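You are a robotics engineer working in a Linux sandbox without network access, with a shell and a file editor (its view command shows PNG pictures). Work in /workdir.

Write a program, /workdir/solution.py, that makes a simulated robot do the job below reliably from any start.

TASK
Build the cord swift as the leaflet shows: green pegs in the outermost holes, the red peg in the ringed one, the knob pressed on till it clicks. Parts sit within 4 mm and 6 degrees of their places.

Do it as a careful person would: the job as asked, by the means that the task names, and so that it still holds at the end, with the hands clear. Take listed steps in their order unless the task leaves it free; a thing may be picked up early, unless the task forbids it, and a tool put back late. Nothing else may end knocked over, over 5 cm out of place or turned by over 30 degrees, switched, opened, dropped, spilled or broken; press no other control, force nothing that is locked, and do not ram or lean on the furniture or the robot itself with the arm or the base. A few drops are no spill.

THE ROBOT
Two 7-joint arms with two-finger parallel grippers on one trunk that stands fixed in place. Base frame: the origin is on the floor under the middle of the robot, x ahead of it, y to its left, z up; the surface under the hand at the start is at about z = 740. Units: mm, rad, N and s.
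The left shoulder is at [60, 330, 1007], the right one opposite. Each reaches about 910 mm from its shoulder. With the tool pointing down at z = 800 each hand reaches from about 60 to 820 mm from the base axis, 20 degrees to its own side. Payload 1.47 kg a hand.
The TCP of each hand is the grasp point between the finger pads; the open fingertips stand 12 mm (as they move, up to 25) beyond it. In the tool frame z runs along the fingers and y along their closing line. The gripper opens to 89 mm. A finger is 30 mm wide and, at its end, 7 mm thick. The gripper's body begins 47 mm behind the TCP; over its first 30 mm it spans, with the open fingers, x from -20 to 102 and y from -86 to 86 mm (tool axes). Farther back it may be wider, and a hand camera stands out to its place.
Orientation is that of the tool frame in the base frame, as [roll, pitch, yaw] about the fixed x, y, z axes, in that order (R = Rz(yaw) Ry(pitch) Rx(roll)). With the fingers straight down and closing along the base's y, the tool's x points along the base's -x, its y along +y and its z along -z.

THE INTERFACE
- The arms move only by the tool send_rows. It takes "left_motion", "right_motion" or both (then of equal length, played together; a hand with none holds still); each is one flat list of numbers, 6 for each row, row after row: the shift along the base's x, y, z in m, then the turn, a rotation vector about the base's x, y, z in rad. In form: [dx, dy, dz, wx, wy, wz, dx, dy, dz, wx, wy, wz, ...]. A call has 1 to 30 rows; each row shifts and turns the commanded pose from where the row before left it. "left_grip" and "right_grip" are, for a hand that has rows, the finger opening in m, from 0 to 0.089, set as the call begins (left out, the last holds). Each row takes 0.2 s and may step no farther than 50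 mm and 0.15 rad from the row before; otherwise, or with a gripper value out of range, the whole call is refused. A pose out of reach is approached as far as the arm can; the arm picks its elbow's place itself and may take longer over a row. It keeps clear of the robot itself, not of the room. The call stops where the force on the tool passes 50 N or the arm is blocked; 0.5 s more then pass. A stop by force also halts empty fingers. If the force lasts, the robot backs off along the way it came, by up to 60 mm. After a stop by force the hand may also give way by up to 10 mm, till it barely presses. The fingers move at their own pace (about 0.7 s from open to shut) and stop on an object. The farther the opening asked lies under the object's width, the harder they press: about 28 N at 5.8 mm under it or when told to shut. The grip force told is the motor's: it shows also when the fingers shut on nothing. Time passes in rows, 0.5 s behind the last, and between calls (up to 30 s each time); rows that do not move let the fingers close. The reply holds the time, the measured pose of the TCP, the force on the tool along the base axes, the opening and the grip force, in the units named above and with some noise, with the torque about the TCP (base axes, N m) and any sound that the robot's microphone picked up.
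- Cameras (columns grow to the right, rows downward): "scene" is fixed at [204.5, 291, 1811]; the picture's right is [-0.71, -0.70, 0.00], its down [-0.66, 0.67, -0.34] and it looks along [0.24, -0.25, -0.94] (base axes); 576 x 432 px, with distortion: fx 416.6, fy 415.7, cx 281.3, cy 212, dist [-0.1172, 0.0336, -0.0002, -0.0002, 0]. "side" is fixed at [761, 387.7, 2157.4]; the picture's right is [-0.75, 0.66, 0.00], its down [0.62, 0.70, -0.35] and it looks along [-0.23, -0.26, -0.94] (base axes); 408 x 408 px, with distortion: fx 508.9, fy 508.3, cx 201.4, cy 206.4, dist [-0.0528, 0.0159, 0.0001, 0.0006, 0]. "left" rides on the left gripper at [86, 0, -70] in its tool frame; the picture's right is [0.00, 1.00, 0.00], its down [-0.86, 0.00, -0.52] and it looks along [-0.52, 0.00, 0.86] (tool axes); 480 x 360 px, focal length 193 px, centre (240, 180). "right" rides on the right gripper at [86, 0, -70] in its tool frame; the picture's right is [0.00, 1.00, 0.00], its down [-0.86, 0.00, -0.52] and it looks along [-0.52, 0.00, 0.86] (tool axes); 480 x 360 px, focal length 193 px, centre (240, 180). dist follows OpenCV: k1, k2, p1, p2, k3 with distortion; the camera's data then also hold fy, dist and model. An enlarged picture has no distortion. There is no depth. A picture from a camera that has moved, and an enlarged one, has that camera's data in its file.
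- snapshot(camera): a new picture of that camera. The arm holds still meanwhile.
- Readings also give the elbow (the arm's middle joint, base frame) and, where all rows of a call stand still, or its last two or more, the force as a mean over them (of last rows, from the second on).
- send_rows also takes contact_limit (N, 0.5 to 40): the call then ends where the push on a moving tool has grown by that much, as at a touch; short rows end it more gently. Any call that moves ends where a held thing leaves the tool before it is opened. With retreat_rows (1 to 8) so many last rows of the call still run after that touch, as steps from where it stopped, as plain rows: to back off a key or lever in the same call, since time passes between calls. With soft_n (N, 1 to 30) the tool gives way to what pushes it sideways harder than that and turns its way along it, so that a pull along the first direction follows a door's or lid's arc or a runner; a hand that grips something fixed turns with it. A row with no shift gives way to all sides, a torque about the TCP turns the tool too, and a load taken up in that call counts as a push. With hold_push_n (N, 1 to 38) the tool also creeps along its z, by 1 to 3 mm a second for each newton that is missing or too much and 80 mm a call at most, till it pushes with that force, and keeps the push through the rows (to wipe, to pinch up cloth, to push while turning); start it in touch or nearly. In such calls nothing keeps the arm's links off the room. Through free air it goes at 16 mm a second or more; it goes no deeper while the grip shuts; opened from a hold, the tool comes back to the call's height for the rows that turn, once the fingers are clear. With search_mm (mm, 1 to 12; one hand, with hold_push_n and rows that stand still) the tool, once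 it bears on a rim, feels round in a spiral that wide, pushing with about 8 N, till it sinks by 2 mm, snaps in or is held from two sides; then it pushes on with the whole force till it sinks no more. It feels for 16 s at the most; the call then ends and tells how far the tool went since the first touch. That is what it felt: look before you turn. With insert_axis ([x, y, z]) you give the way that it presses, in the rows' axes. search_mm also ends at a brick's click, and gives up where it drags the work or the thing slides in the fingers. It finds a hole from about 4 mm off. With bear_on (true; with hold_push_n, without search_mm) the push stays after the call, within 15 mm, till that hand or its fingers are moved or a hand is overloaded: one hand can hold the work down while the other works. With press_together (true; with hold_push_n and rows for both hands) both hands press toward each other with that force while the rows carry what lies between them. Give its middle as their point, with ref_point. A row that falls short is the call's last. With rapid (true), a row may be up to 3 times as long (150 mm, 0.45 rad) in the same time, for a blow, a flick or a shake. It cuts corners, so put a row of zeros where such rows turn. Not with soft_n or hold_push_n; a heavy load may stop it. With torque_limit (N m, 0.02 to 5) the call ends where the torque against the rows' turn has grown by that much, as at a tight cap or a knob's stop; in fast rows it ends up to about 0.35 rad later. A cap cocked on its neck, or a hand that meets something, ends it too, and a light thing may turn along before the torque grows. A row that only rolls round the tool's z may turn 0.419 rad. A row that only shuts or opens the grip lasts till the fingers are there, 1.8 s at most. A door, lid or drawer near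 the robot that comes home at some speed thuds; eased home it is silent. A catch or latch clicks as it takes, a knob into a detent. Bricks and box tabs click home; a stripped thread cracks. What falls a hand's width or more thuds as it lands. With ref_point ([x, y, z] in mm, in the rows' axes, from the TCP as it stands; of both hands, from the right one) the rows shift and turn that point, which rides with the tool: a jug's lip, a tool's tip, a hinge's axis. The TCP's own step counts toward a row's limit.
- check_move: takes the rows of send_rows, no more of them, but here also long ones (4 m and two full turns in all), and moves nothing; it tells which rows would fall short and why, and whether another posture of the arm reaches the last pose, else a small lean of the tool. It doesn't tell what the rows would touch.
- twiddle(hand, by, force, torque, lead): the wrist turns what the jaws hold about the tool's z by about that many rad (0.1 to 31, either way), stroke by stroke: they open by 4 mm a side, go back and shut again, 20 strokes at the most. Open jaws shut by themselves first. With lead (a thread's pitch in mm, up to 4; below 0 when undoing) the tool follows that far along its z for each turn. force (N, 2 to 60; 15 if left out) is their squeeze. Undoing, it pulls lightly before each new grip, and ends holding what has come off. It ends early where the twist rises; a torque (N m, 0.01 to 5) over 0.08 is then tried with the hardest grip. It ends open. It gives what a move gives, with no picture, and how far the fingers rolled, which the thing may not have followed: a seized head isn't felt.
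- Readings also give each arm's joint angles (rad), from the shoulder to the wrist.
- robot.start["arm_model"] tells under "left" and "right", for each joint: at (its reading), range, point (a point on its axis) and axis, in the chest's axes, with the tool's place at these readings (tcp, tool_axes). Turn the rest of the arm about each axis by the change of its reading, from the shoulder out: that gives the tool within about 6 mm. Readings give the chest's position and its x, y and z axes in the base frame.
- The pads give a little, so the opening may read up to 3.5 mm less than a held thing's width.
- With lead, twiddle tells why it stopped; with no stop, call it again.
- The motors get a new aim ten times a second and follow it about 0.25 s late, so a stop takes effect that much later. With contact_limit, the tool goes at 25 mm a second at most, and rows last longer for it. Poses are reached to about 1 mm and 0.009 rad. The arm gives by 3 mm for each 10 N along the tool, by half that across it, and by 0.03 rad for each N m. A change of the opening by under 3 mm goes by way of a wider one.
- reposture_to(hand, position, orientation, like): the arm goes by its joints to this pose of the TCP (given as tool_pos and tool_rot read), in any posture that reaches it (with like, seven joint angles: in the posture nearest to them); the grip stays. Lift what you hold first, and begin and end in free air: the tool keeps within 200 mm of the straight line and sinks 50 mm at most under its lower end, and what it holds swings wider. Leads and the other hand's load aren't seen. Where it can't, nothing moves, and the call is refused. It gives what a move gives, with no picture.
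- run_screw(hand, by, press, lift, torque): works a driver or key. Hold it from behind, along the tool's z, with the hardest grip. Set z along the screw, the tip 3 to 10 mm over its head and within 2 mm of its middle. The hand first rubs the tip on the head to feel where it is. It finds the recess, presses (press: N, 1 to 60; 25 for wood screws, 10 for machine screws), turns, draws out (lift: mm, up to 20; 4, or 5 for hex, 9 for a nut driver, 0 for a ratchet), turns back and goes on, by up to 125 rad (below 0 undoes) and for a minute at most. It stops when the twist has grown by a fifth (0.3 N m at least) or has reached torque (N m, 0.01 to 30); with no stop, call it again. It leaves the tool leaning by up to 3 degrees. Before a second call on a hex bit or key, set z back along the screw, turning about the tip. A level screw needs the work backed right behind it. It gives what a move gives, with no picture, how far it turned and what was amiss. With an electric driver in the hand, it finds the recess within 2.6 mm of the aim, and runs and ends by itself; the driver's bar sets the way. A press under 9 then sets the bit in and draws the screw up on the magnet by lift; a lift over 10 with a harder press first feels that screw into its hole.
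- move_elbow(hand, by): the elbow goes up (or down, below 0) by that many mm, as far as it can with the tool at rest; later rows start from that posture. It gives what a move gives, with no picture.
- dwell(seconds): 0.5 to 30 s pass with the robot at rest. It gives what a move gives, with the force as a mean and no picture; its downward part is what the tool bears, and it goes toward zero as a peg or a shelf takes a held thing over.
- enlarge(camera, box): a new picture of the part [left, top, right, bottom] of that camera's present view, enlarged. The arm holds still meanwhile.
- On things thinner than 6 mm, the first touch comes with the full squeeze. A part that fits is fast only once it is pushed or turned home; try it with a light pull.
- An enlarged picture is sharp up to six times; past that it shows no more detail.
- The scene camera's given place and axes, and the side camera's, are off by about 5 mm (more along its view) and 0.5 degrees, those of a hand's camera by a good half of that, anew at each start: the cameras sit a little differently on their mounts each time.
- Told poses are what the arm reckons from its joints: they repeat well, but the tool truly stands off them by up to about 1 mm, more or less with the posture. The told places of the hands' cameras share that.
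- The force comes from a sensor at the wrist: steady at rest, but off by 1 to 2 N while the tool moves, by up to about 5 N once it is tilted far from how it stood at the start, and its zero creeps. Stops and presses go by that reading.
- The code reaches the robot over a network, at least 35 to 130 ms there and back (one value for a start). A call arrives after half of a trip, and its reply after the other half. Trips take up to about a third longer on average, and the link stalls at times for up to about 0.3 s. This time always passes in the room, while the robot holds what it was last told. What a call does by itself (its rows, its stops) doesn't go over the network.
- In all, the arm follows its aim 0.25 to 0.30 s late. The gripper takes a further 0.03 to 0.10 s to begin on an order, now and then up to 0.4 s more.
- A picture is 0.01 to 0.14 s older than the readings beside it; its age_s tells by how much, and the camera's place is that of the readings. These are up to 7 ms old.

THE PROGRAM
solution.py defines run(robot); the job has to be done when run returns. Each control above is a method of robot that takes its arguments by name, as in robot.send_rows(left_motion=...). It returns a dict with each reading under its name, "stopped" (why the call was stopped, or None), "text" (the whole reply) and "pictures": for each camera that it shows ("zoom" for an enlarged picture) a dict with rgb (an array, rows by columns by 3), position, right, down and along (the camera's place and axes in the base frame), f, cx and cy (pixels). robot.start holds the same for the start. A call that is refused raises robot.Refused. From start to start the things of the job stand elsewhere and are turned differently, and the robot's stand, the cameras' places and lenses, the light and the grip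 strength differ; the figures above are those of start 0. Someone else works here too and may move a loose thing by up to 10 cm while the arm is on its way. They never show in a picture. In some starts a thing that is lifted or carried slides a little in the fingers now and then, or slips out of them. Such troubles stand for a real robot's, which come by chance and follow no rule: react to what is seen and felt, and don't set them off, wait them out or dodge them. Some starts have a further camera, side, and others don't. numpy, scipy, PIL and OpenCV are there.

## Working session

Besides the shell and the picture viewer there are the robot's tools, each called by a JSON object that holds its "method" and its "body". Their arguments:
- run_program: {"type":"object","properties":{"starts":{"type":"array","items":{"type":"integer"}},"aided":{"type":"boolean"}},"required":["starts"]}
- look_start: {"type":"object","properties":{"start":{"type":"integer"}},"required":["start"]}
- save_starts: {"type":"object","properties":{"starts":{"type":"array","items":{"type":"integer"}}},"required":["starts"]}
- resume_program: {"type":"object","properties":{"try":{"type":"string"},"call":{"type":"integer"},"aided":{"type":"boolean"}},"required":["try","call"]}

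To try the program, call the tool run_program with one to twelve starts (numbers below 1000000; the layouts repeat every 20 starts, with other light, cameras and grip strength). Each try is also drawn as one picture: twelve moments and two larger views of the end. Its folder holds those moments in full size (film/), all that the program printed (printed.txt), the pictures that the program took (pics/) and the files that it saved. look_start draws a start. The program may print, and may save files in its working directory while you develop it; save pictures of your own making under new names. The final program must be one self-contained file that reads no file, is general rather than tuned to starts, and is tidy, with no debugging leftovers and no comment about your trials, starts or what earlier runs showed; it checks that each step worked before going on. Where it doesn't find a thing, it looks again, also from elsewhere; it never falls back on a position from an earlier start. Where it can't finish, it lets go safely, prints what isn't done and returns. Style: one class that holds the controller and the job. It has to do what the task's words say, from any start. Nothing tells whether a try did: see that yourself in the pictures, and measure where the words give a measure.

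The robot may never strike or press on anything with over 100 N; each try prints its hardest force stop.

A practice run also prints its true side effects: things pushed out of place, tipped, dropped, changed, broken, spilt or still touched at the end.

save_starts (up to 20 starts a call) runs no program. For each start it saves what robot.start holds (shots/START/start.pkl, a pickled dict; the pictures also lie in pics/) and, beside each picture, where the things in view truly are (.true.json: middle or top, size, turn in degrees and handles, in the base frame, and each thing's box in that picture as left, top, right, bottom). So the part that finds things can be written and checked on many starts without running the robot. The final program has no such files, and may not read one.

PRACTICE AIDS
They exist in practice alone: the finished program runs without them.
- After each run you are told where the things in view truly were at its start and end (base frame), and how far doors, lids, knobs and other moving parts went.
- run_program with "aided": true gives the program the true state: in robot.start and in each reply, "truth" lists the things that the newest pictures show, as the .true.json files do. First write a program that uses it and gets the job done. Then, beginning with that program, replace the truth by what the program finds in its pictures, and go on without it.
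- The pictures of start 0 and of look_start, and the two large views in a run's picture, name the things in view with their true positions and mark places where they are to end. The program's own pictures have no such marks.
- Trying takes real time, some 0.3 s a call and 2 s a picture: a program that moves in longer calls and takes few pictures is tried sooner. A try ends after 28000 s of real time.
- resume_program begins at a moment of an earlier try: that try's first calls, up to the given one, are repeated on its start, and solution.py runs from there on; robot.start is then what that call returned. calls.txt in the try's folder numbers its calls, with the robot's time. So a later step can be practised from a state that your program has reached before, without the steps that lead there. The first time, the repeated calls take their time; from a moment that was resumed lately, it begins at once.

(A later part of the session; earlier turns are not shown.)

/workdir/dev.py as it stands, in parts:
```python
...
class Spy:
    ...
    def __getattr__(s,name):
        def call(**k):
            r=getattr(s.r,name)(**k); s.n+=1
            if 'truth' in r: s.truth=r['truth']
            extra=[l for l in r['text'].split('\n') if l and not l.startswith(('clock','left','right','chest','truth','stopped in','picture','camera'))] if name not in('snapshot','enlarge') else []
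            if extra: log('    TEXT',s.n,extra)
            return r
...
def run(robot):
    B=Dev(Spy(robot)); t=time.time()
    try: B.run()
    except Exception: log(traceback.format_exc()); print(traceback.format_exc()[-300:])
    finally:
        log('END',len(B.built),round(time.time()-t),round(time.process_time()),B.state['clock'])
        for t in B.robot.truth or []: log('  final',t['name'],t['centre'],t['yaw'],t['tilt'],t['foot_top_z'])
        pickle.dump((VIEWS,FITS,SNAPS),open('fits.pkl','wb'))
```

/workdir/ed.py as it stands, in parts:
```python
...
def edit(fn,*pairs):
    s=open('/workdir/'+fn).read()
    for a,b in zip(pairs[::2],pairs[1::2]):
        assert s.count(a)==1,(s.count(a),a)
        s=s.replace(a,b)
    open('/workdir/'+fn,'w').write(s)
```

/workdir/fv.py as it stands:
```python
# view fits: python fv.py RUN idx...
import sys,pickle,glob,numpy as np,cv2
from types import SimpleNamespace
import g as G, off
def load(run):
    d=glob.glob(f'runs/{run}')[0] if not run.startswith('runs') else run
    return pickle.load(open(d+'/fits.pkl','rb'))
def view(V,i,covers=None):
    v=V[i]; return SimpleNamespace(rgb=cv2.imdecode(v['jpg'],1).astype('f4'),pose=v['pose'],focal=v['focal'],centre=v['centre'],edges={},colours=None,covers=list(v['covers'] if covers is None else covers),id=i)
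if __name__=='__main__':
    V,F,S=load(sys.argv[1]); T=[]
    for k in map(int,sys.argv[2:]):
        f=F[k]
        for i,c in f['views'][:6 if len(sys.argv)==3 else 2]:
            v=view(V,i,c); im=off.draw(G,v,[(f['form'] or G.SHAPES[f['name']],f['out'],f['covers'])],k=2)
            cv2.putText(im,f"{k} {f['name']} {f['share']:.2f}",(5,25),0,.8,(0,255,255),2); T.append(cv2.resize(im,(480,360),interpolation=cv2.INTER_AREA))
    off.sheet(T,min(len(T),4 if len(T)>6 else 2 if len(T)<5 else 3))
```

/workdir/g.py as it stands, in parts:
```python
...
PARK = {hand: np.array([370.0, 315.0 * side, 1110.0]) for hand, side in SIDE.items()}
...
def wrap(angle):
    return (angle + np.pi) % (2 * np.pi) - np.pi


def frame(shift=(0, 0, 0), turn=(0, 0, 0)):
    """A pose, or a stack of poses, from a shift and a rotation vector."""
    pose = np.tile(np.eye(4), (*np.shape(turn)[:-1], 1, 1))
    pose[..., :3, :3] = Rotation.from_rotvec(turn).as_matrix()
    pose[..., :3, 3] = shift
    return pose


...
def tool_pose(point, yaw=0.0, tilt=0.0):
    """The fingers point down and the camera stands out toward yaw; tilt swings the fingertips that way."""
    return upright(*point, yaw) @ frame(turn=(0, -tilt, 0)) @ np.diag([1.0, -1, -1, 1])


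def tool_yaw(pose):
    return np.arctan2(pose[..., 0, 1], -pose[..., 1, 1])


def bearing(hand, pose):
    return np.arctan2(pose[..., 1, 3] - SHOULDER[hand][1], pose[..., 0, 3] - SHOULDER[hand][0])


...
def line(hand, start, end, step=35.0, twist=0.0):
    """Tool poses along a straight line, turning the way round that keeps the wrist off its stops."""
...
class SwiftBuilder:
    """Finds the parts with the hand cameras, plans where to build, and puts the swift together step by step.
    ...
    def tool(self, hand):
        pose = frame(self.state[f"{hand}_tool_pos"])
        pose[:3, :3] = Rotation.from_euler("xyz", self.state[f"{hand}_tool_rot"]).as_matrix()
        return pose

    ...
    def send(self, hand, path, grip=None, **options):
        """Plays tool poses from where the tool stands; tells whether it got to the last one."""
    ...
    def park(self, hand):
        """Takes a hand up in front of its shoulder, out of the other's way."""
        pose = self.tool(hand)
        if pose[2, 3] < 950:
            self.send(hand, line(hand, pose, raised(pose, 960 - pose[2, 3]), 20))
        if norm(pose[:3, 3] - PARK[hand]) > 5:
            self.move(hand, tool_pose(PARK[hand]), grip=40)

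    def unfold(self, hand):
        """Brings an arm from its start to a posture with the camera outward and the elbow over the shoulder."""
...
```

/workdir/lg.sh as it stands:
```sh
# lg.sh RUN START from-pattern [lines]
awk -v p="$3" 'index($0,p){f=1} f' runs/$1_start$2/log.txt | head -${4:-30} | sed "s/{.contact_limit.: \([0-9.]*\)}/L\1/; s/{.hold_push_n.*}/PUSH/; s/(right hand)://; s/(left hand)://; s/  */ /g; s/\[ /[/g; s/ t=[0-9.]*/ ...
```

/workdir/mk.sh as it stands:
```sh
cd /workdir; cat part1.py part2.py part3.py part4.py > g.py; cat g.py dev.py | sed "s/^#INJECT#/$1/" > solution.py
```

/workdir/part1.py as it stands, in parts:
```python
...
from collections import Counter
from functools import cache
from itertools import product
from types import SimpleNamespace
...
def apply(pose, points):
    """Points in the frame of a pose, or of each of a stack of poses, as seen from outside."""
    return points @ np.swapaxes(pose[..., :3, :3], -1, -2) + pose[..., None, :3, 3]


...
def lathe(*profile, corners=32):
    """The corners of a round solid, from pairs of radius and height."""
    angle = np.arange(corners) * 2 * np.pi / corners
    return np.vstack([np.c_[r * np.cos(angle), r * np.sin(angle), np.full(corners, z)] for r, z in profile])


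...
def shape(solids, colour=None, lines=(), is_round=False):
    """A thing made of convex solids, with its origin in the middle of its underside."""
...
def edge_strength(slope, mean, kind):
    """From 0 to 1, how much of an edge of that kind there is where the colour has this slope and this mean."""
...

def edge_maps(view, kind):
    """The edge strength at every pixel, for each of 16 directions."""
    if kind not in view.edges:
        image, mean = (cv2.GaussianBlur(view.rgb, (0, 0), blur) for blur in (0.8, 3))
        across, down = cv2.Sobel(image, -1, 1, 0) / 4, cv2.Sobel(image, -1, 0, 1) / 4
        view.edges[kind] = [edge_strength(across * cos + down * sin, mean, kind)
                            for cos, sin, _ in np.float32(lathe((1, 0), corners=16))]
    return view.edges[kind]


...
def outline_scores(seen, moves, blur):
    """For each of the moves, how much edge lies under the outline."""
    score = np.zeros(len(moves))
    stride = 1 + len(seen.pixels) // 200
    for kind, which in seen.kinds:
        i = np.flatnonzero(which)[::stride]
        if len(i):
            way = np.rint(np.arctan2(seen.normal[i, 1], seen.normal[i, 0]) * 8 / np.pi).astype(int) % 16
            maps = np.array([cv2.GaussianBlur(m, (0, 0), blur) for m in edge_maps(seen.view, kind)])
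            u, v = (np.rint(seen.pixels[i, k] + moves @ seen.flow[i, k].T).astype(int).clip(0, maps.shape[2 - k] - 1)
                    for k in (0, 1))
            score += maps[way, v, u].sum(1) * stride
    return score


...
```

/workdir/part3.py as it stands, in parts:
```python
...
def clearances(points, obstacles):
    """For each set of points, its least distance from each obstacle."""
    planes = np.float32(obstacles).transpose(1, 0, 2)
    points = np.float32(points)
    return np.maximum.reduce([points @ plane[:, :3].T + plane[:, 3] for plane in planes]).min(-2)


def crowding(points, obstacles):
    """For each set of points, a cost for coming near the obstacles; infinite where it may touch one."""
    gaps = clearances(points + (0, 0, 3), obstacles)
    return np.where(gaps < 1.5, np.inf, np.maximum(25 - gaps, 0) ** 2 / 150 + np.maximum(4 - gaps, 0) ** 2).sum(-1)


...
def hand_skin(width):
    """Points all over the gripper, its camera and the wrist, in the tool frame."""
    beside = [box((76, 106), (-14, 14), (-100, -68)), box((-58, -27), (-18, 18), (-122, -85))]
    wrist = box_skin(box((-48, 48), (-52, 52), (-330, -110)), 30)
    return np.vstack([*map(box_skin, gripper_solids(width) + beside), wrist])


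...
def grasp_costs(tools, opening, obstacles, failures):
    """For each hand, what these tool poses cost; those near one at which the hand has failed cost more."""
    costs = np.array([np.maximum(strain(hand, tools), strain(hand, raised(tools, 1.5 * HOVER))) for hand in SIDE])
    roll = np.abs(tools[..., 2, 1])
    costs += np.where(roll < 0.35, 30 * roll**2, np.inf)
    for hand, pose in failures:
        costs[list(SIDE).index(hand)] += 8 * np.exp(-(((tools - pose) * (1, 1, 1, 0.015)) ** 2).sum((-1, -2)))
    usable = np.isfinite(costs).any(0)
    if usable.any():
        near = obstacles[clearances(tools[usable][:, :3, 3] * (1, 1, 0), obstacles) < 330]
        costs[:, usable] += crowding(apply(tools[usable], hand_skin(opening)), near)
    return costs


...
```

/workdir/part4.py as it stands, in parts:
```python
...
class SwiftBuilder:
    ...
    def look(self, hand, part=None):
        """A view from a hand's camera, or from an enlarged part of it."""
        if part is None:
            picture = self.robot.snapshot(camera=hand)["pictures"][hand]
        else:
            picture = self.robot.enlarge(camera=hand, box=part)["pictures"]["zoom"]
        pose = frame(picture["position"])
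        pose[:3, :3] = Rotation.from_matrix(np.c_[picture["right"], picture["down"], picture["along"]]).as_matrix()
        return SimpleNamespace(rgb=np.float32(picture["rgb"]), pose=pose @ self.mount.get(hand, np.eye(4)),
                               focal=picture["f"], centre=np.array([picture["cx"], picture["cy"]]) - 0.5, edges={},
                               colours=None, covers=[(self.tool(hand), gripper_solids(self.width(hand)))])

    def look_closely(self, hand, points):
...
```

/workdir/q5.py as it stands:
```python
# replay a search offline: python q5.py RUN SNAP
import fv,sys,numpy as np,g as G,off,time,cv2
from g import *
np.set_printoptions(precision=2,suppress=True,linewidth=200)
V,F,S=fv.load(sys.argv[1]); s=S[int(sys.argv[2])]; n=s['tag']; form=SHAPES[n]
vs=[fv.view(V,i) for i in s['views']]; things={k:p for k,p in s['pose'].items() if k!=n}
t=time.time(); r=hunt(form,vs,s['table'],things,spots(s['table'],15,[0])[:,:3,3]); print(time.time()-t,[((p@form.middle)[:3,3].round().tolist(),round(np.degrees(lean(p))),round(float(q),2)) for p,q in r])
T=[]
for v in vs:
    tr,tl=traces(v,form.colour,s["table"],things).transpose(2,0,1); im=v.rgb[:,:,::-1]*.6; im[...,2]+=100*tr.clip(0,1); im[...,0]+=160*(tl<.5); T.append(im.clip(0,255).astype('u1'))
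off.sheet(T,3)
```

```bash
cd /workdir; ls runs | tail -12; for s in 1 4 5 9 10; do echo == $s; ls runs/016_start$s 2>/dev/null | tr '\n' ' '; tail -n 4 runs/016_start$s/log.txt 2>/dev/null| cut -c1-200; tail -n 2 runs/016_start$s/calls.txt 2>/dev/null | cut -c1-200; done; grep -h END runs/016_start*/log.txt; free -m; df -h /workdir | tail -1; du -sh runs; grep -c "  elbow" runs/016_start*/log.txt
```

```text
015_start6
015_start8
016_start0
016_start1
016_start10
016_start11
016_start2
016_start3
016_start4
016_start5
016_start7
016_start9
== 1
log.txt pics printed.txt solution.py     TEXT 310 ['heard: thud']
TROUBLE RuntimeError('the green peg 3 has slipped (injected)') #311
SURVEY #312
    fit#123 other q=0.60 d=[-0.9  2.6  0. ] r=[-0.   0.  -0.2] mid=[601.  -90.8 754. ] yaw=-60.1 lean=0
== 4
log.txt pics printed.txt solution.py SEARCH green peg 3 #309 snap 1
    hunt [([595.0, -47.0, 794.0], 179, 0.74), ([402.0, 72.0, 796.0], 128, 0.04), ([828.0, -83.0, 767.0], 84, 0.0)]
    fit#120 green peg 3 q=0.22 d=[-1.3  2.  -0.3] r=[-1.9 -1.5  1.6] mid=[ 565.6 -304.   802.6] yaw=-15.7 lean=2
    fit#121 green peg 3 q=0.05 d=[-6.1  2.4  0. ] r=[-3.4 -8.9 -1.4] mid=[590.9  49.7 848.3] yaw=28.9 lean=10
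== 5
calls.txt film film.png log.txt pics printed.txt solution.py     fit#98 pale arm q=0.65 d=[ 0.8  0.8 -0. ] r=[-0.   0.  -0.2] mid=[522.7   9.5 798. ] yaw=-14.6 lean=0
TAKE dark arm #249 t=381.3 r p=[ 370.6 -314.2 1109.7] F=[-0.1  0.3 -0.3] w=39.6 cost 7.4 tilt 0.00 yaw -0.05 open 45 at [-56.   0.  28.]
    truth dark swift arm [535.0, -306.0, 750.0] -3.0 0 [740.0, 760.0]
    fit#99 dark arm q=0.94 d=[-0.2 -0.  -0. ] r=[ 0.  -0.   0.1] mid=[ 535.1 -306.2  750. ] yaw=-2.9 lean=0
256 391.4 s send_rows
257 394.1 s send_rows
== 9
log.txt pics printed.txt solution.py SEARCH red peg #359 snap 1
    hunt [([552.0, -341.0, 784.0], 156, 0.61), ([515.0, 42.0, 804.0], 17, 0.57)]
    fit#142 red peg q=0.97 d=[-0.2 -0.7  1. ] r=[-2.5 -0.4  8.1] mid=[ 551.7 -339.9  779. ] yaw=-10.3 lean=3
    fit#143 red peg q=0.34 d=[ 0.4 -6.7 -3.6] r=[ 1.4 -4.5 -9.7] mid=[526.2  38.6 820.3] yaw=79.4 lean=5
== 10
log.txt pics printed.txt solution.py     fit#133 green peg 3 q=0.79 d=[ 0.8 -2.9 -0. ] r=[0.  0.  5.4] mid=[486.1 -73.  849. ] yaw=37.9 lean=0
    fit#134 block q=0.61 d=[4.5 0.7 0. ] r=[ 0.  -0.   0.8] mid=[ 328.5 -236.2  754. ] yaw=2.7 lean=0
    fit#135 block q=0.53 d=[-3.9  2.   0. ] r=[ 0.   0.  -1.9] mid=[ 473.  -229.3  754. ] yaw=2.8 lean=0
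SEARCH green peg 4 #371 snap 3
END 13 2219 196 786.5
END 12 3266 290 1457.1
END 13 2321 204 807.1
END 13 2649 240 1088.1
END 13 2413 214 909.0
               total        used        free      shared  buff/cache   available
Mem:            3984         335        3525          13         351        3649
Swap:              0           0           0
/dev/vda        252G  3.7G   78G   5% /
2.2G	runs
runs/016_start0/log.txt:6
runs/016_start1/log.txt:2
runs/016_start10/log.txt:2
runs/016_start11/log.txt:3
runs/016_start2/log.txt:1
runs/016_start3/log.txt:4
runs/016_start4/log.txt:1
runs/016_start5/log.txt:0
runs/016_start7/log.txt:4
runs/016_start9/log.txt:0
```

```bash
cd /workdir && cat > /tmp/e.py <<'EOF'
from ed import edit
edit('part1.py',
'''def edge_maps(view, kind):
    """The edge strength at every pixel, for each of 16 directions."""
    if kind not in view.edges:
        image, mean = (cv2.GaussianBlur(view.rgb, (0, 0), blur) for blur in (0.8, 3))
        across, down = cv2.Sobel(image, -1, 1, 0) / 4, cv2.Sobel(image, -1, 0, 1) / 4
        view.edges[kind] = [edge_strength(across * cos + down * sin, mean, kind)
                            for cos, sin, _ in np.float32(lathe((1, 0), corners=16))]
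    return view.edges[kind]
''','''def edge_maps(rgb, kind, blur):
    """The blurred edge strength at every pixel, for each of 16 directions."""
    image, mean = (cv2.GaussianBlur(rgb, (0, 0), sigma) for sigma in (0.8, 3))
    across, down = cv2.Sobel(image, -1, 1, 0) / 4, cv2.Sobel(image, -1, 0, 1) / 4
    return np.array([cv2.GaussianBlur(edge_strength(across * cos + down * sin, mean, kind), (0, 0), blur)
                     for cos, sin, _ in np.float32(lathe((1, 0), corners=16))])
''',
'''            maps = np.array([cv2.GaussianBlur(m, (0, 0), blur) for m in edge_maps(seen.view, kind)])
            u, v = (np.rint(seen.pixels[i, k] + moves @ seen.flow[i, k].T).astype(int).clip(0, maps.shape[2 - k] - 1)
                    for k in (0, 1))
            score += maps[way, v, u].sum(1) * stride
''','''            u, v = (np.rint(seen.pixels[i, k] + moves @ seen.flow[i, k].T).astype(np.int32).clip(0, size - 1)
                    for k, size in enumerate(seen.view.rgb.shape[1::-1]))
            left, top = max(u.min() - 12, 0), max(v.min() - 12, 0)
            maps = edge_maps(seen.view.rgb[top:v.max() + 13, left:u.max() + 13], kind, blur)
            score += maps[way, v - top, u - left].sum(1) * stride
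''',
'from functools import cache\n','from functools import cache, reduce\n')
edit('part3.py',
'''np.maximum.reduce([points @ plane[:, :3].T + plane[:, 3] for plane in planes]).min(-2)''',
'''reduce(np.maximum, (points @ plane[:, :3].T + plane[:, 3] for plane in planes)).min(-2)''',
'''        costs[:, usable] += crowding(apply(tools[usable], hand_skin(opening)), near)
''','''        costs[:, usable] += np.concatenate([crowding(apply(some, hand_skin(opening)), near)
                                            for some in np.array_split(tools[usable], usable.sum() // 50 + 1)])
''')
edit('part4.py',''' - 0.5, edges={},
                               colours=None, covers''',''' - 0.5,
                               colours=None, covers''')
edit('dev.py',"round(time.process_time()),B.state['clock'])","round(time.process_time()),B.state['clock'],'MB',__import__('resource').getrusage(0).ru_maxrss//1000)")
EOF
python /tmp/e.py; sh mk.sh
OMP_NUM_THREADS=1 /usr/bin/time -f "%M KB %e s" python t5.py 3 7 2>&1 | cut -c1-250;  OMP_NUM_THREADS=1 /usr/bin/time -f "%M KB %e s" python q5.py 015_start12 1
sh lg.sh 016 0 "TAKE collar" 14 170; echo; sh lg.sh 016 3 "INJECT drop red" 50 150 | grep -v -E "(foot|arm|other|block|spacer|collar|knob|green peg .) q="
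```

```text
bash: line 146: /usr/bin/time: No such file or directory
TAKE collar #160 r p=[409.1 21.4 876.8] F=[0.3 0.3 -0.4] w45.2 cost 9.2 tilt 0.00 yaw -0.23 open 43 at [0. 0. 26.]
 truth brass collar [254.0, -352.0, 745.0] -178.0 0 [740.0, 750.0]
 fit#69 collar q=0.89 d=[0.6 0.5 0. ] r=[-0. 0. 1.9] mid=[253.8 -352.1 745. ] yaw=3.6 lean=0
 #165 r p=[255.3 -352.5 810.8] F=[0.2 -0.1 -0.3] w42.8 L4 e=[1.55 -0.38 36.63] STOP None 
TROUBLE RuntimeError('the fingers met something over the collar') #165
 elbow r [371. -315. 1109.] -0.0 [-43.9, -258.8, 1277.0] -> [-47.9, -296.1, 1282.2] 1.1 [0.2 -0.1 -0.1] None
SURVEY #168
 fit#70 other q=0.77 d=[-0.4 1. 0. ] r=[-0. -0. 0.1] mid=[437.2 71.5 754. ] yaw=-30.0 lean=0
 fit#71 other q=0.60 d=[1.7 -1.7 0. ] r=[0. 0. -0.2] mid=[438.4 68.1 798. ] yaw=-30.1 lean=0
 fit#72 block q=0.78 d=[-0.3 1.6 0. ] r=[0. -0. -1.3] mid=[569.8 -289.4 754. ] yaw=-4.9 lean=0
 fit#73 knob q=0.88 d=[-3.9 -0.2 0. ] r=[-0. -0. -4.2] mid=[386.1 -375.2 753.5] yaw=-4.2 lean=0
 fit#74 knob q=0.62 d=[-2.1 -2.7 0. ] r=[0. -0. 3.2] mid=[255.9 -350.7 753.5] yaw=3.2 lean=0
 fit#75 collar q=0.89 d=[1.1 -1.5 0. ] r=[0. 0. -2.3] mid=[253.1 -352.5 745. ] yaw=-2.3 lean=0
SEARCH collar #186 snap 1

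INJECT drop red peg #470 r p=[625.3 -87.4 915.6] F=[-0.2 0. 0.8] w14.1
 TEXT 471 ['heard: thud', 'stops so far: 1']
 TEXT 472 ['stops so far: 1']
TROUBLE RuntimeError('the red peg has slipped (injected)') #472
 TEXT 473 ['stops so far: 1']
 TEXT 474 ['stops so far: 1']
SURVEY #474
 TEXT 475 ['stops so far: 1']
 TEXT 477 ['stops so far: 1']
 TEXT 479 ['stops so far: 1']
 TEXT 481 ['stops so far: 1']
 TEXT 483 ['stops so far: 1']
 TEXT 484 ['stops so far: 1']
 TEXT 486 ['stops so far: 1']
 TEXT 488 ['stops so far: 1']
 TEXT 490 ['stops so far: 1']
 TEXT 492 ['stops so far: 1']
SEARCH red peg #492 snap 5
 hunt [([630.0, -30.0, 807.0], 19, 0.59)]
 fit#168 red peg q=0.42 d=[-0.1 0.3 1. ] r=[-0.9 -2.9 4.1] mid=[601.4 -240.3 778.9] yaw=4.3 lean=3
 fit#169 red peg q=0.43 d=[-5.5 -5.9 -1.2] r=[-5. -0.2 -1. ] mid=[626.8 -26.3 822.7] yaw=-46.7 lean=5
 TEXT 493 ['stops so far: 1']
 TEXT 496 ['stops so far: 1']
 TEXT 499 ['stops so far: 1']
 TEXT 502 ['stops so far: 1']
 TEXT 505 ['stops so far: 1']
 TEXT 506 ['stops so far: 1']
 TEXT 509 ['stops so far: 1']
 TEXT 512 ['stops so far: 1']
 TEXT 515 ['stops so far: 1']
 TEXT 518 ['stops so far: 1']
 hunt [([628.0, -31.0, 814.0], 14, 0.31)]
 fit#170 red peg q=0.23 d=[0. -0.2 -0.8] r=[0.2 -1. 11.9] mid=[628.8 -31.1 813.5] yaw=120.5 lean=13
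 fit#171 red peg q=0.27 d=[-2.6 -1.1 -0.1] r=[-2.4 1.2 -2.9] mid=[628.9 -29.9 816.5] yaw=-69.2 lean=165
 fit#172 red peg q=0.23 d=[-1.4 -5. 1.7] r=[3.7 0.9 14.4] mid=[627.6 -32.3 825.7] yaw=-31.3 lean=4
 TEXT 519 ['stops so far: 1']
 TEXT 522 ['stops so far: 1']
 TEXT 525 ['stops so far: 1']
 TEXT 528 ['stops so far: 1']
 TEXT 531 ['stops so far: 1']
 TEXT 532 ['stops so far: 1']
 TEXT 535 ['stops so far: 1']bash: /usr/bin/time: No such file or directory
```

```bash
cd /workdir && sh lg.sh 016 11 "TAKE green peg 1" 130 150 | grep -v -E "(foot|arm|other|block|spacer|collar|knob) q=" | head -70
```

```text
TAKE green peg 1 #306 r p=[530.9 51.3 904.1] F=[0.7 0.3 -0.2] w45.2 cost 4.0 tilt 0.45 yaw -1.32 open 27 at [0. 2. 108.]
 truth long green peg [467.0, -315.0, 803.0] -75.0 0 [748.0, 858.0]
 fit#113 green peg 1 q=0.72 d=[0.3 0.1 -0.1] r=[0.4 -0. -0.2] mid=[467.1 -314.2 802.9] yaw=13.9 lean=0
 #313 r p=[466.9 -312.6 856.4] F=[0.3 -0.3 0.2] w14.0 e=[-0.2 -0.1 -0.3] 
LEAVE green peg 1 #313 ('pale arm', 14)
 TEXT 315 ['heard: thud']
 #315 r p=[570.4 -28.4 939.2] F=[0.4 -0.2 -0.3] w0.0 stopped in row 13 the held thing left the tool; the commanded pose is now the measured one
TROUBLE RuntimeError('the green peg 1 has slipped out of the fingers') #315
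SURVEY #317
SEARCH green peg 1 #335 snap 3
 hunt [([519.0, -71.0, 746.0], 90, 0.63), ([524.0, -39.0, 789.0], 122, 0.39), ([505.0, -12.0, 746.0], 89, 0.28)]
 fit#118 green peg 1 q=0.11 d=[-2.2 0.5 -0.4] r=[-1.1 -1.9 -1.2] mid=[462.9 -314.2 802.5] yaw=13.5 lean=2
 fit#119 green peg 1 q=0.07 d=[1.9 0.7 0.5] r=[0.3 3.6 -1.1] mid=[645.6 172.3 849.4] yaw=44.8 lean=4
 hunt [([520.0, -72.0, 746.0], 89, 0.6)]
 fit#120 green peg 1 q=0.78 d=[1.6 2.7 -0.9] r=[3.1 0.6 0.9] mid=[517.4 -71.2 745.2] yaw=-179.0 lean=89
 fit#121 green peg 1 q=0.50 d=[-1.4 1. 0.4] r=[-7.1 -1.2 1.3] mid=[517.8 -71.2 745.7] yaw=-8.7 lean=92
 fit#122 green peg 1 q=0.69 d=[-0.4 -0.4 -0. ] r=[-0. 0. 0.3] mid=[517.9 -71.4 747. ] yaw=9.2 lean=90
 truth long green peg [519.0, -71.0, 747.0] 11.0 90 [737.0, 757.0]
 FOUND green peg 1 [517.87 -71.45 747. ] [-0.2 0.98 -0. ] 90
 missing []
TAKE green peg 1 #361 l p=[369.6 315.3 1110.4] F=[-0.4 0.5 0.8] w40.0 cost 9.7 tilt 0.00 yaw -1.37 open 27 at [-18. 0. 55.]
 truth long green peg [519.0, -71.0, 747.0] 11.0 90 [737.0, 757.0]
 fit#123 green peg 1 q=0.91 d=[0.3 -0.9 0. ] r=[-0. 0. -0.1] mid=[518.7 -70.9 747. ] yaw=3.0 lean=90
 fit#124 green peg 1 q=0.66 d=[-0.6 -0.8 0.2] r=[0.9 0.7 0.2] mid=[518.7 -70.8 746.8] yaw=154.8 lean=89
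 #369 l p=[519. -70.9 765.9] F=[-0.2 0.3 0.6] w13.5 e=[-0.1 -0.1 0. ] 
LEAVE green peg 1 #369 ('pale arm', 14)
 truth long green peg [644.0, 167.0, 905.0] 178.0 0 [849.0, 960.0]
 fit#125 green peg 1 q=1.00 d=[-1.1 -0. 1.1] r=[0. 0.5 0. ] mid=[643.3 167.1 903.6] yaw=-59.0 lean=1
 fit#126 green peg 1 q=0.99 d=[-1.1 -0. 3.1] r=[0. 0.5 0. ] mid=[643.3 167. 903.6] yaw=-59.0 lean=1
 fit#127 green peg 1 q=0.57 d=[-1.5 -0. 1.1] r=[0.1 0.4 -0. ] mid=[643.5 166.7 896.6] yaw=-59.0 lean=1
 fit#128 green peg 1 q=0.51 d=[-1.3 -0. 4.9] r=[0.1 0.4 -0. ] mid=[643.5 166.8 893.5] yaw=-59.0 lean=1
 fit#129 green peg 1 q=0.21 d=[-1.1 -0. 0.7] r=[0.1 1.9 -0. ] mid=[643.6 166.4 882.4] yaw=-59.0 lean=2
 fit#130 green peg 1 q=0.17 d=[-1.3 0.1 0.8] r=[-0. 1.5 -0. ] mid=[643.7 166.2 875.4] yaw=-59.0 lean=2
 fit#131 green peg 1 q=0.15 d=[-1.7 0. -0.4] r=[0. 0.9 -0. ] mid=[643.9 166. 867.2] yaw=-59.0 lean=1
 #379 l p=[622.5 194. 875.1] F=[0.9 0.2 -1.2] w13.5 L3.5 e=[0.23 0.46 1.06] 
 #382 l p=[621.8 193.1 863.6] F=[0.9 0.6 -1. ] w13.5 e=[-0.2 -0.1 0.2] 
 #383 l p=[622.9 193.8 852.4] F=[1.2 0.7 0.1] w13.5 L2.5 e=[0.63 0.26 0.36] 
 #384 l p=[622.7 193.7 852.3] F=[1. 0.7 0.1] w13.5 e=[-0.2 -0.1 -0.1] 
 #385 l p=[623.2 193.9 852.3] F=[1. 0.5 -0.1] w13.5 e=[0.5 0.2 0. ] 
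 #386 l p=[623.2 193.7 852.3] F=[1.1 0.4 0. ] w13.5 e=[0. -0.2 0. ] 
 #387 l p=[623.2 194.1 851.9] F=[0.7 0.6 0.1] w13.5 e=[0. 0.4 -0.4] 
 #388 l p=[622. 193.6 849.7] F=[1.2 0.4 0.8] w13.5 L2.5 e=[-0.27 0.06 0.66] 
 #389 l p=[621.9 193.5 849.1] F=[1. 0.2 -0.2] w13.5 e=[-0.1 -0.1 -0.6] 
 fit#134 green peg 1 q=0.00 d=[0. -0.6 -0. ] r=[1. 0. -0.1] mid=[631.8 175.8 849. ] yaw=-57.4 lean=1
TROUBLE RuntimeError('the green peg 1 has not stayed where it was put') #393
SURVEY #395
SEARCH green peg 1 #413 snap 5
 hunt [([413.0, 227.0, 774.0], 131, 0.55), ([434.0, 189.0, 816.0], 147, 0.43), ([374.0, 281.0, 752.0], 93, 0.33)]
 fit#139 green peg 1 q=0.13 d=[-0.6 -0.4 -0. ] r=[0.8 -2.7 -0.5] mid=[464. -316.1 802.9] yaw=14.1 lean=3
 fit#140 green peg 1 q=0.07 d=[-0.7 1.1 0.1] r=[-0.5 -0.4 -1.1] mid=[640. 168.7 849.1] yaw=44.6 lean=1
 hunt [([413.0, 225.0, 773.0], 130, 0.52)]
 fit#141 green peg 1 q=0.40 d=[-1.2 0.4 -8.2] r=[-27.6 -3.5 3.1] mid=[412.1 217.2 767.2] yaw=-30.1 lean=127
 fit#142 green peg 1 q=0.40 d=[-1.1 1.8 5.5] r=[-5.2 -2.8 -1.9] mid=[411.8 222.1 768. ] yaw=99.3 lean=53
 hunt [([419.0, 210.0, 783.0], 138, 0.54)]
 fit#143 green peg 1 q=0.38 d=[1.7 0.2 -0.7] r=[-4.2 -2.2 0.9] mid=[417.8 210. 781.7] yaw=-57.3 lean=135
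 fit#144 green peg 1 q=0.35 d=[-1.9 0.9 -0.4] r=[9.5 -4. 1. ] mid=[418. 211.8 781.9] yaw=130.6 lean=46
 hunt [([412.0, 230.0, 766.0], 120, 0.46)]
 fit#145 green peg 1 q=0.39 d=[-1.4 1.9 -8.4] r=[-33. 0.9 5.7] mid=[407.7 223.2 758.8] yaw=-24.2 lean=122
 fit#146 green peg 1 q=0.48 d=[3. 0.6 3. ] r=[-17. -1.9 -1.5] mid=[410.2 226.1 765.4] yaw=69.2 lean=62
 truth long green peg [403.0, 214.0, 747.0] -1.0 90 [739.0, 755.0]
 NOTFOUND green peg 1
 missing ['green peg 1']
TROUBLE RuntimeError('the green peg 1 was not found') #491
SURVEY #491
SEARCH green peg 1 #509 snap 7
 hunt [([415.0, 225.0, 775.0], 131, 0.63), ([433.0, 189.0, 813.0], 50, 0.44), ([369.0, 244.0, 761.0], 86, 0.39)]
 fit#151 green peg 1 q=0.09 d=[-0.5 -0.4 -0.3] r=[2. 1. 1.3] mid=[468. -314.4 802.7] yaw=15.9 lean=2
 fit#152 green peg 1 q=0.08 d=[3.8 0.1 -0.6] r=[-2.9 5.8 1.2] mid=[646. 177.4 848.1] yaw=46.9 lean=7
 hunt [([416.0, 218.0, 777.0], 135, 0.59)]
 fit#153 green peg 1 q=0.37 d=[3.4 0.8 -6.3] r=[-18.7 -3.2 2. ] mid=[414. 214.9 770.1] yaw=-40.7 lean=132
```

```bash
cd /workdir && sed -i "s/'stopped in','picture'/'stopped in','stops so','picture'/" dev.py && sh mk.sh && python fv.py 016_start11 125 134 141 && sed -n 378,394p runs/016_start11/calls.txt | tr '\n' ';'; grep -n "stops so far: 1" runs/016_start3/log.txt | head -1
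```

```text
378 627.3 s enlarge;379 631.0 s send_rows;380 632.2 s send_rows;381 633.4 s send_rows;382 634.9 s send_rows;383 636.7 s send_rows;384 638.6 s send_rows;385 641.5 s send_rows;386 642.9 s send_rows;387 645.7 s send_rows;388 677.0 s send_rows;389 708.2 s send_rows;390 710.0 s send_rows;391 712.1 s send_rows;392 712.4 s snapshot;393 712.8 s enlarge;394 714.9 s send_rows;158:    TEXT 219 ['the left forearm leant on something, up to 27 N', 'stops so far: 1']
```

View /workdir/v/a.png

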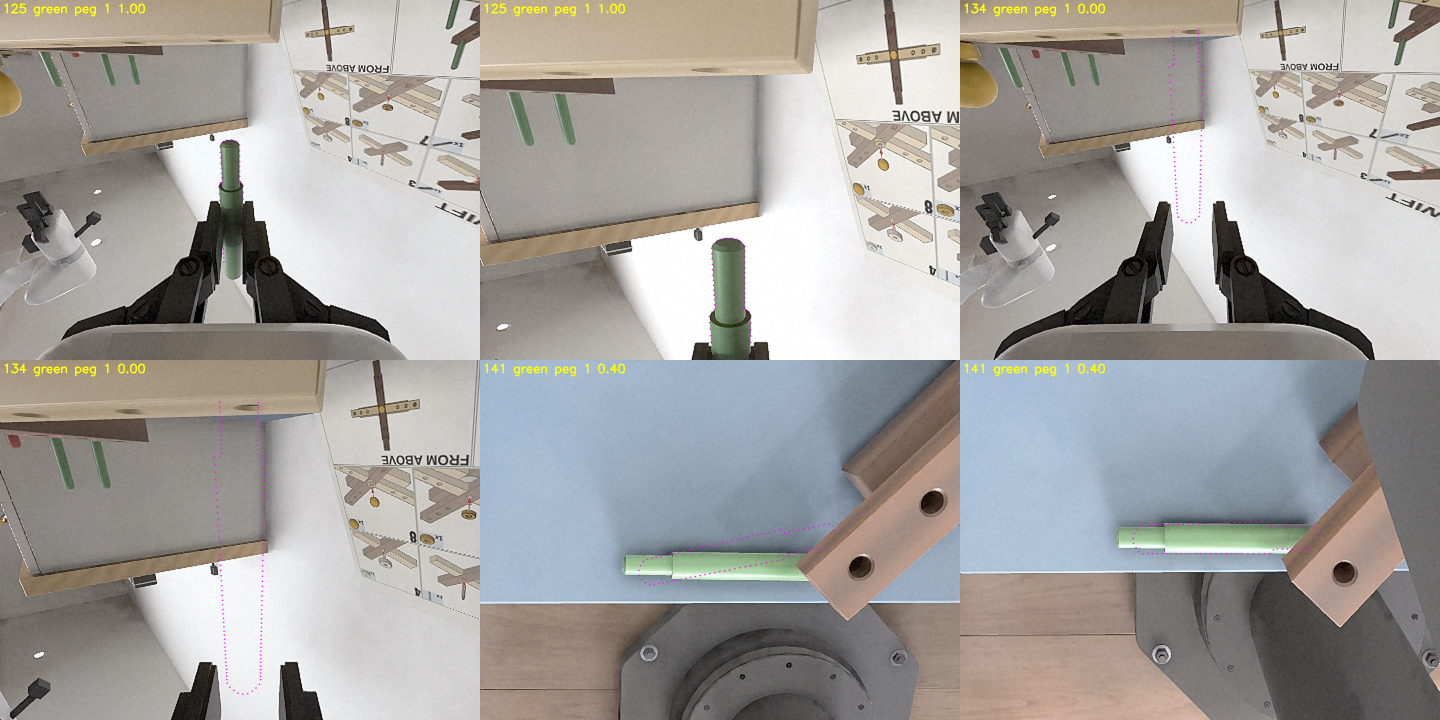

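```bash
cd /workdir && grep -l "leant" runs/01[3-6]*/log.txt runs/01[3-6]*/printed.txt 2>/dev/null; grep -h "leant" runs/*/log.txt | cut -c1-150 | sort | uniq -c | head; sed -n 146,166p runs/016_start3/log.txt | cut -c1-220; grep -A3 "truth short" runs/016_start3/log.txt | grep -v stops | cut -c1-150 | tail -22
```

```text
runs/015_start16/log.txt
runs/015_start17/log.txt
runs/016_start3/log.txt
      1     TEXT 143 ['the left forearm leant on something, up to 14 N', 'stops so far: 1']
      1     TEXT 144 ['the left forearm leant on something, up to 17 N', 'stops so far: 1']
      1     TEXT 219 ['the left forearm leant on something, up to 27 N', 'stops so far: 1']
      1     TEXT 220 ['the left forearm leant on something, up to 13 N', 'stops so far: 1']
      1     TEXT 221 ['the left forearm leant on something, up to 14 N', 'stops so far: 1']
      1     TEXT 242 ['the left forearm leant on something, up to 82 N', 'hardest press of base, trunk or arm so far: 82 N', 'stops so far: 2']
      1     TEXT 329 ['the left forearm leant on something, up to 79 N', 'hardest press of base, trunk or arm so far: 79 N', 'stops so far: 1']
      1     TEXT 404 ['the left forearm leant on something, up to 19 N', 'hardest press of base, trunk or arm so far: 82 N', 'stops so far: 3']
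    elbow l [574.  28. 890.] 1.0 [126.1, 152.1, 1236.3] -> [148.0, 183.1, 1250.2] 1.2 [-0.9  0.8 -0.2] None
    truth brass collar [575.0, 29.0, 865.0] 21.0 0 [860.0, 870.0]
    fit#76 collar q=0.89 d=[ 0.3 -0.3 -0.5] r=[-0.   0.8  0. ] mid=[575.9  29.9 865.2] yaw=44.7 lean=1
    fit#77 collar q=0.88 d=[ 0.4 -0.3  1.5] r=[-0.   0.8  0. ] mid=[575.9  29.9 865.1] yaw=44.7 lean=1
    fit#78 collar q=0.88 d=[ 0.4 -0.3  6.3] r=[-0.1  0.8  0. ] mid=[575.8  29.9 865. ] yaw=44.7 lean=1
    fit#79 other q=0.58 d=[ 2.8  1.2 -0. ] r=[0.  0.  0.4] mid=[579.2  29.  798. ] yaw=-44.9 lean=0
    fit#80 dark arm q=0.62 d=[-0.4 -0.  -0. ] r=[-0. -0. -0.] mid=[578.9  29.3 798. ] yaw=-44.9 lean=0
   #210 t=332.7 l p=[576.1  27.4 872.8] F=[-0.4  0.2 -0.2] w=29.6 {'contact_limit': 3.5} e=[-0.01 -0.69 -0.18]  
   #213 t=336.9 l p=[576.3  28.2 838.3] F=[-0.5  0.2  0.6] w=29.6 {'contact_limit': 3.5} e=[0.19 0.11 3.32] STOP row 7  
    truth brass collar [578.0, 28.0, 813.0] 22.0 0 [808.0, 818.0]
    fit#81 collar q=0.87 d=[-0.3  0.1 -0. ] r=[-0.   0.   0.3] mid=[578.6  29.2 813. ] yaw=45.4 lean=0
TAKE knob #217 t=340.4 r p=[ 370.5 -314.7 1110.1] F=[-0.2 -0.2  0.2] w=40.3 cost 5.9 tilt 0.00 yaw -0.23 open 45 at [ 0.  0. 27.]
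    TEXT 219 ['the left forearm leant on something, up to 27 N', 'stops so far: 1']
   #219 t=345.8 l p=[ 388.4  286.6 1093.9] F=[-0.4 -0.1  0.3] w=39.5  e=[ 18.4 -28.4 -16.1] STOP row 11 (left hand): the arm was blocked (forearm on something outside) 
    TEXT 220 ['the left forearm leant on something, up to 13 N', 'stops so far: 1']
   #220 t=346.8 l p=[ 370.   314.5 1109.6] F=[-0.5 -0.2 -0.4] w=39.5  e=[ 0.  -0.5 -0.4]  ELBOW 158 [-2.1, 491.0, 1249.2]
    TEXT 221 ['the left forearm leant on something, up to 14 N', 'stops so far: 1']
    elbow l [ 370.  314. 1110.] 0.0 [-2.1, 491.0, 1249.2] -> [-34.9, 416.1, 1274.8] 1.2 [-0.2  0.4  0.3] None
    TEXT 222 ['stops so far: 1']
    truth yellow ball knob [533.0, -383.0, 754.0] -172.0 0 [740.0, 767.0]
    fit#82 knob q=0.99 d=[ 0.  -0.1  0. ] r=[ 0.  -0.   2.2] mid=[ 532.  -382.5  753.5] yaw=4.2 lean=0
    fit#159 red peg q=0.94 d=[-0.5 -0.2  0.1] r=[ 0.5 -1.   2.1] mid=[ 602.3 -241.3  778.1] yaw=2.7 lean=1
--
    truth short red peg [625.0, -87.0, 770.0] -2.0 0 [740.0, 800.0]
  NOTFOUND red peg
  missing ['red peg']
TROUBLE RuntimeError('the red peg was not found') #570
--
    truth short red peg [625.0, -87.0, 770.0] -2.0 0 [740.0, 800.0]
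  FOUND red peg [625.85 -86.17 770.  ] [0. 0. 1.] 0
  missing []
TAKE red peg #614 t=1017.8 r p=[ 370.4 -314.1 1110.6] F=[-0.2 -0.2  0.4] w=39.5 cost 4.5 tilt 0.15 yaw 0.75 open 27 at [-0.  0. 60.]
--
    truth short red peg [625.0, -87.0, 770.0] -2.0 0 [740.0, 800.0]
    fit#191 red peg q=1.00 d=[-0.1  1.2  0. ] r=[-0.  -0.  -2.1] mid=[624.9 -86.8 770. ] yaw=116.1 lean=0
--
    truth short red peg [632.0, -28.0, 878.0] -59.0 1 [847.0, 908.0]
    fit#192 red peg q=0.94 d=[-1.8  0.1 -0.7] r=[-0.1 -0.4 -0. ] mid=[631.3 -27.6 877.1] yaw=59.5 lean=1
    fit#193 red peg q=0.96 d=[-2.   0.1  0.9] r=[-0.1 -0.5 -0. ] mid=[631.1 -27.5 876.7] yaw=59.5 lean=1
    fit#194 red peg q=0.94 d=[-2.8  0.1  4.9] r=[-0.1 -0.8 -0. ] mid=[630.5 -27.3 875.7] yaw=59.5 lean=1
--
    truth short red peg [634.0, -29.0, 824.0] -58.0 0 [794.0, 854.0]
    fit#201 red peg q=0.91 d=[0.8 0.8 0.4] r=[2.9 0.1 4.1] mid=[633.4 -27.8 824.4] yaw=63.4 lean=3
```

```bash
cd /workdir && for s in 16 17; do grep -A1 -B1 "leant" runs/015_start$s/log.txt | grep -E "leant|ELBOW|STOP" | cut -c1-200; done; python - <<'EOF'
import pickle,numpy as np
from g import *
for s in range(20):
    t,p=pickle.load(open(f'v/scene{s}.pkl','rb')); x,y=t.size/2
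    c=apply(t.pose,np.array([[-x,y,0],[x,y,0],[-x,-y,0],[x,-y,0]])).round()
    print(s,c[:,:2].astype(int).tolist(), end=' | ' if s%2==0 else '\n')
S=pickle.load(open('shots/0/start.pkl','rb')); m=S['arm_model']['left']
for k,v in m.items(): print(k,v)
EOF
```

```text
    TEXT 143 ['the left forearm leant on something, up to 14 N', 'stops so far: 1']
   #143 t=226.9 l p=[ 372.4  310.6 1108.4] F=[ 0.4 -0.2 -0.2] w=39.2  e=[ 2.4 -4.4 -1.6] STOP row 16 (left hand): the arm was blocked; the commanded pose is now the 
    TEXT 144 ['the left forearm leant on something, up to 17 N', 'stops so far: 1']
    TEXT 242 ['the left forearm leant on something, up to 82 N', 'hardest press of base, trunk or arm so far: 82 N', 'stops so far: 2']
   #242 t=362.1 l p=[ 369.5  313.3 1107.1] F=[ 0.9 -0.1  0. ] w=40.0  e=[-0.5 -1.7 -2.9] STOP row 9 (left hand): the arm was blocked (forearm on something outside); 
    TEXT 404 ['the left forearm leant on something, up to 19 N', 'hardest press of base, trunk or arm so far: 82 N', 'stops so far: 3']
   #404 t=586.2 l p=[ 378.6  296.  1107.1] F=[ 0.2 -0.2  0. ] w=40.0  e=[  8.6 -19.   -2.9] STOP row 9 (left hand): the arm was blocked; the commanded pose is now the  
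    TEXT 329 ['the left forearm leant on something, up to 79 N', 'hardest press of base, trunk or arm so far: 79 N', 'stops so far: 1']
   #329 t=456.3 l p=[ 374.1  304.1 1109.8] F=[ 0.4 -0.4 -0.2] w=40.0  e=[  4.1 -10.9  -0.2] STOP row 9 (left hand): the arm was blocked (forearm on something outside); 
0 [[223, 577], [927, 579], [226, -482], [930, -480]] | 1 [[426, 576], [975, 576], [426, -480], [975, -480]]
2 [[426, 627], [969, 627], [426, -429], [969, -429]] | 3 [[426, 579], [969, 579], [426, -477], [969, -477]]
4 [[276, 576], [972, 576], [276, -477], [972, -477]] | 5 [[276, 480], [978, 480], [276, -579], [978, -579]]
6 [[429, 627], [987, 627], [429, -429], [987, -429]] | 7 [[327, 480], [981, 480], [327, -576], [981, -576]]
8 [[426, 579], [978, 579], [426, -480], [978, -480]] | 9 [[327, 528], [984, 528], [327, -528], [984, -528]]
10 [[228, 627], [930, 627], [228, -429], [930, -429]] | 11 [[378, 579], [978, 579], [378, -477], [978, -477]]
12 [[371, 627], [971, 632], [380, -434], [981, -429]] | 13 [[324, 627], [978, 627], [324, -432], [978, -432]]
14 [[279, 631], [971, 627], [274, -428], [965, -431]] | 15 [[279, 576], [975, 576], [279, -483], [975, -483]]
16 [[318, 480], [976, 485], [327, -581], [985, -576]] | 17 [[378, 579], [972, 579], [378, -480], [972, -480]]
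18 [[375, 675], [978, 675], [375, -378], [978, -378]] | 19 [[225, 576], [930, 576], [225, -480], [930, -480]]
at [0.47997, -0.09285, 0.04311, 1.93033, 0.00419, 1.30428, -2.62009]
range [[-3.05433, 3.05433], [-2.02458, 2.05949], [-3.05433, 3.05433], [-0.05236, 3.15905], [-3.05433, 3.05433], [-1.65806, 3.10669], [-3.05433, 3.05433]]
point [[60.0, 330.0, 0.0], [60.0, 330.0, 0.0], [35.9, 342.6, 291.7], [81.2, 316.4, 296.6], [385.1, 141.3, 281.1], [385.1, 141.3, 281.1], [451.0, 103.4, 184.1]]
axis [[0.0, 0.0, -1.0], [0.4618, 0.887, 0.0], [0.0823, -0.0429, -0.9957], [0.4994, 0.8664, 0.004], [-0.8363, 0.4808, 0.2635], [0.4984, 0.8669, -0.0001], [0.0002, 0.0, 1.0]]
slides [False, False, False, False, False, False, False]
tcp [451.0, 103.4, 34.3]
tool_axes [[-1.0, 0.0002, 0.0002], [0.0002, 1.0, 0.0], [-0.0002, 0.0, -1.0]]
```

```bash
cd /workdir && grep -H "  elbow l" runs/016_start{5,7}/log.txt | cut -c1-170; cat > x1.py <<'EOF'

import pickle
def run(robot):
    B=SwiftBuilder(robot); L=[]; h='left'
    def rec(tag,path=None):
        L.append(dict(tag=tag,q=np.array(B.state[h+'_joint angles']),el=np.array(B.state[h+'_elbow']),T=B.tool(h),path=path,t=B.state['clock'],stop=B.state['stopped'],text=B.state['text']))
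    def go(goal,n=30):
        tw=B.state[h+'_joint angles'][6]; P=line(h,B.tool(h),goal,35,tw)
        for i in range(0,len(P),n): B.send(h,P[i:i+n]); rec('go',P[i:i+n])
    def rp(T,like):
        B.state=robot.reposture_to(hand=h,position=T[:3,3].tolist(),orientation=Rotation.from_matrix(T[:3,:3]).as_euler('xyz').tolist(),like=[float(x) for x in like]); rec('rp',[T])
    def level():
        q=np.array(B.state[h+'_joint angles']); T=B.tool(h); b=bearing(h,T@frame((0,0,-247)))
        rp(T,[-b,q[1],0,q[3],0,q[5],wrap(tool_yaw(T)-b)])
    B.mind_elbow=lambda h:None
    B.unfold('right'); B.park('right'); B.unfold(h); rec('unfold')
    P=tool_pose(PARK[h])
    go(P); go(tool_pose((574,28,890),.47)); go(tool_pose((574,28,960),.47)); go(P,3); level()
    go(tool_pose((574,28,890),-1.7),3); level(); go(tool_pose((574,28,960),-1.7)); go(P,3); level()
    go(tool_pose((500,330,860),1.5),3); level(); go(tool_pose((500,330,860),-1.5),3); level()
    go(tool_pose((650,-50,900),0,.5),3); level(); go(tool_pose((650,-50,960),0,.5)); rp(P,[0,-.35,0,1.4,0,1.7,0])
    for x,y,t in ((420,300,.1),(590,285,.55),(620,40,.65),(520,50,.2)): go(tool_pose((x,y,1090),0,t))
    go(P)
    for i in range(3): B.state=robot.move_elbow(hand=h,by=80); rec('up')
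    go(tool_pose((500,200,900),-1.2)); go(P)
    for by in (200,200): B.state=robot.move_elbow(hand=h,by=by); rec('up')
    pickle.dump((robot.start['arm_model'],L),open('x.pkl','wb'))
EOF
cat g.py x1.py > solution.py
```

```text
(no output)
```

{"method": "run_program", "body": {"starts": [18], "aided": true}}

```text
start 18: the program ran to its end; ended at 101 s after 64 calls; force stops 0; side effects: none; picture: runs/017_start18/film.png
truly, at the start (base frame, mm): pale swift foot middle [651.0, 62.0, 754.0], turned 179.0 degrees; dark swift foot middle [689.0, 355.0, 754.0], turned 16.0 degrees; white spacer middle [660.0, 246.0, 750.0], turned -121.0 degrees; pale swift arm middle [643.0, 452.0, 750.0], turned -177.0 degrees; dark swift arm middle [633.0, -25.0, 750.0], turned -5.0 degrees; long green peg middle [434.0, -180.0, 803.0], turned -108.0 degrees; long green peg middle [480.0, -194.0, 803.0], turned -108.0 degrees; long green peg middle [571.0, -223.0, 803.0], turned -108.0 degrees; long green peg middle [617.0, -237.0, 803.0], turned -108.0 degrees; short red peg middle [525.0, -209.0, 778.0], turned -108.0 degrees; brass collar middle [521.0, 357.0, 745.0], turned 80.0 degrees; steel axle middle [663.0, -252.0, 792.0], turned -108.0 degrees; yellow ball knob middle [714.0, 126.0, 754.0], turned -145.0 degrees; peg block middle [548.0, -216.0, 754.0], turned -18.0 degrees
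truly, at the end (base frame, mm): pale swift foot middle [651.0, 62.0, 754.0], turned 179.0 degrees; dark swift foot middle [689.0, 355.0, 754.0], turned 16.0 degrees; white spacer middle [660.0, 246.0, 750.0], turned -121.0 degrees; pale swift arm middle [643.0, 452.0, 750.0], turned -177.0 degrees; dark swift arm middle [633.0, -25.0, 750.0], turned -5.0 degrees; long green peg middle [434.0, -180.0, 803.0], turned -108.0 degrees; long green peg middle [480.0, -194.0, 803.0], turned -108.0 degrees; long green peg middle [571.0, -223.0, 803.0], turned -108.0 degrees; long green peg middle [617.0, -237.0, 803.0], turned -108.0 degrees; short red peg middle [525.0, -209.0, 778.0], turned -108.0 degrees; brass collar middle [521.0, 357.0, 745.0], turned 80.0 degrees; steel axle middle [663.0, -252.0, 792.0], turned -108.0 degrees; yellow ball knob middle [714.0, 126.0, 754.0], turned -145.0 degrees; peg block middle [548.0, -216.0, 754.0], turned -18.0 degrees
```

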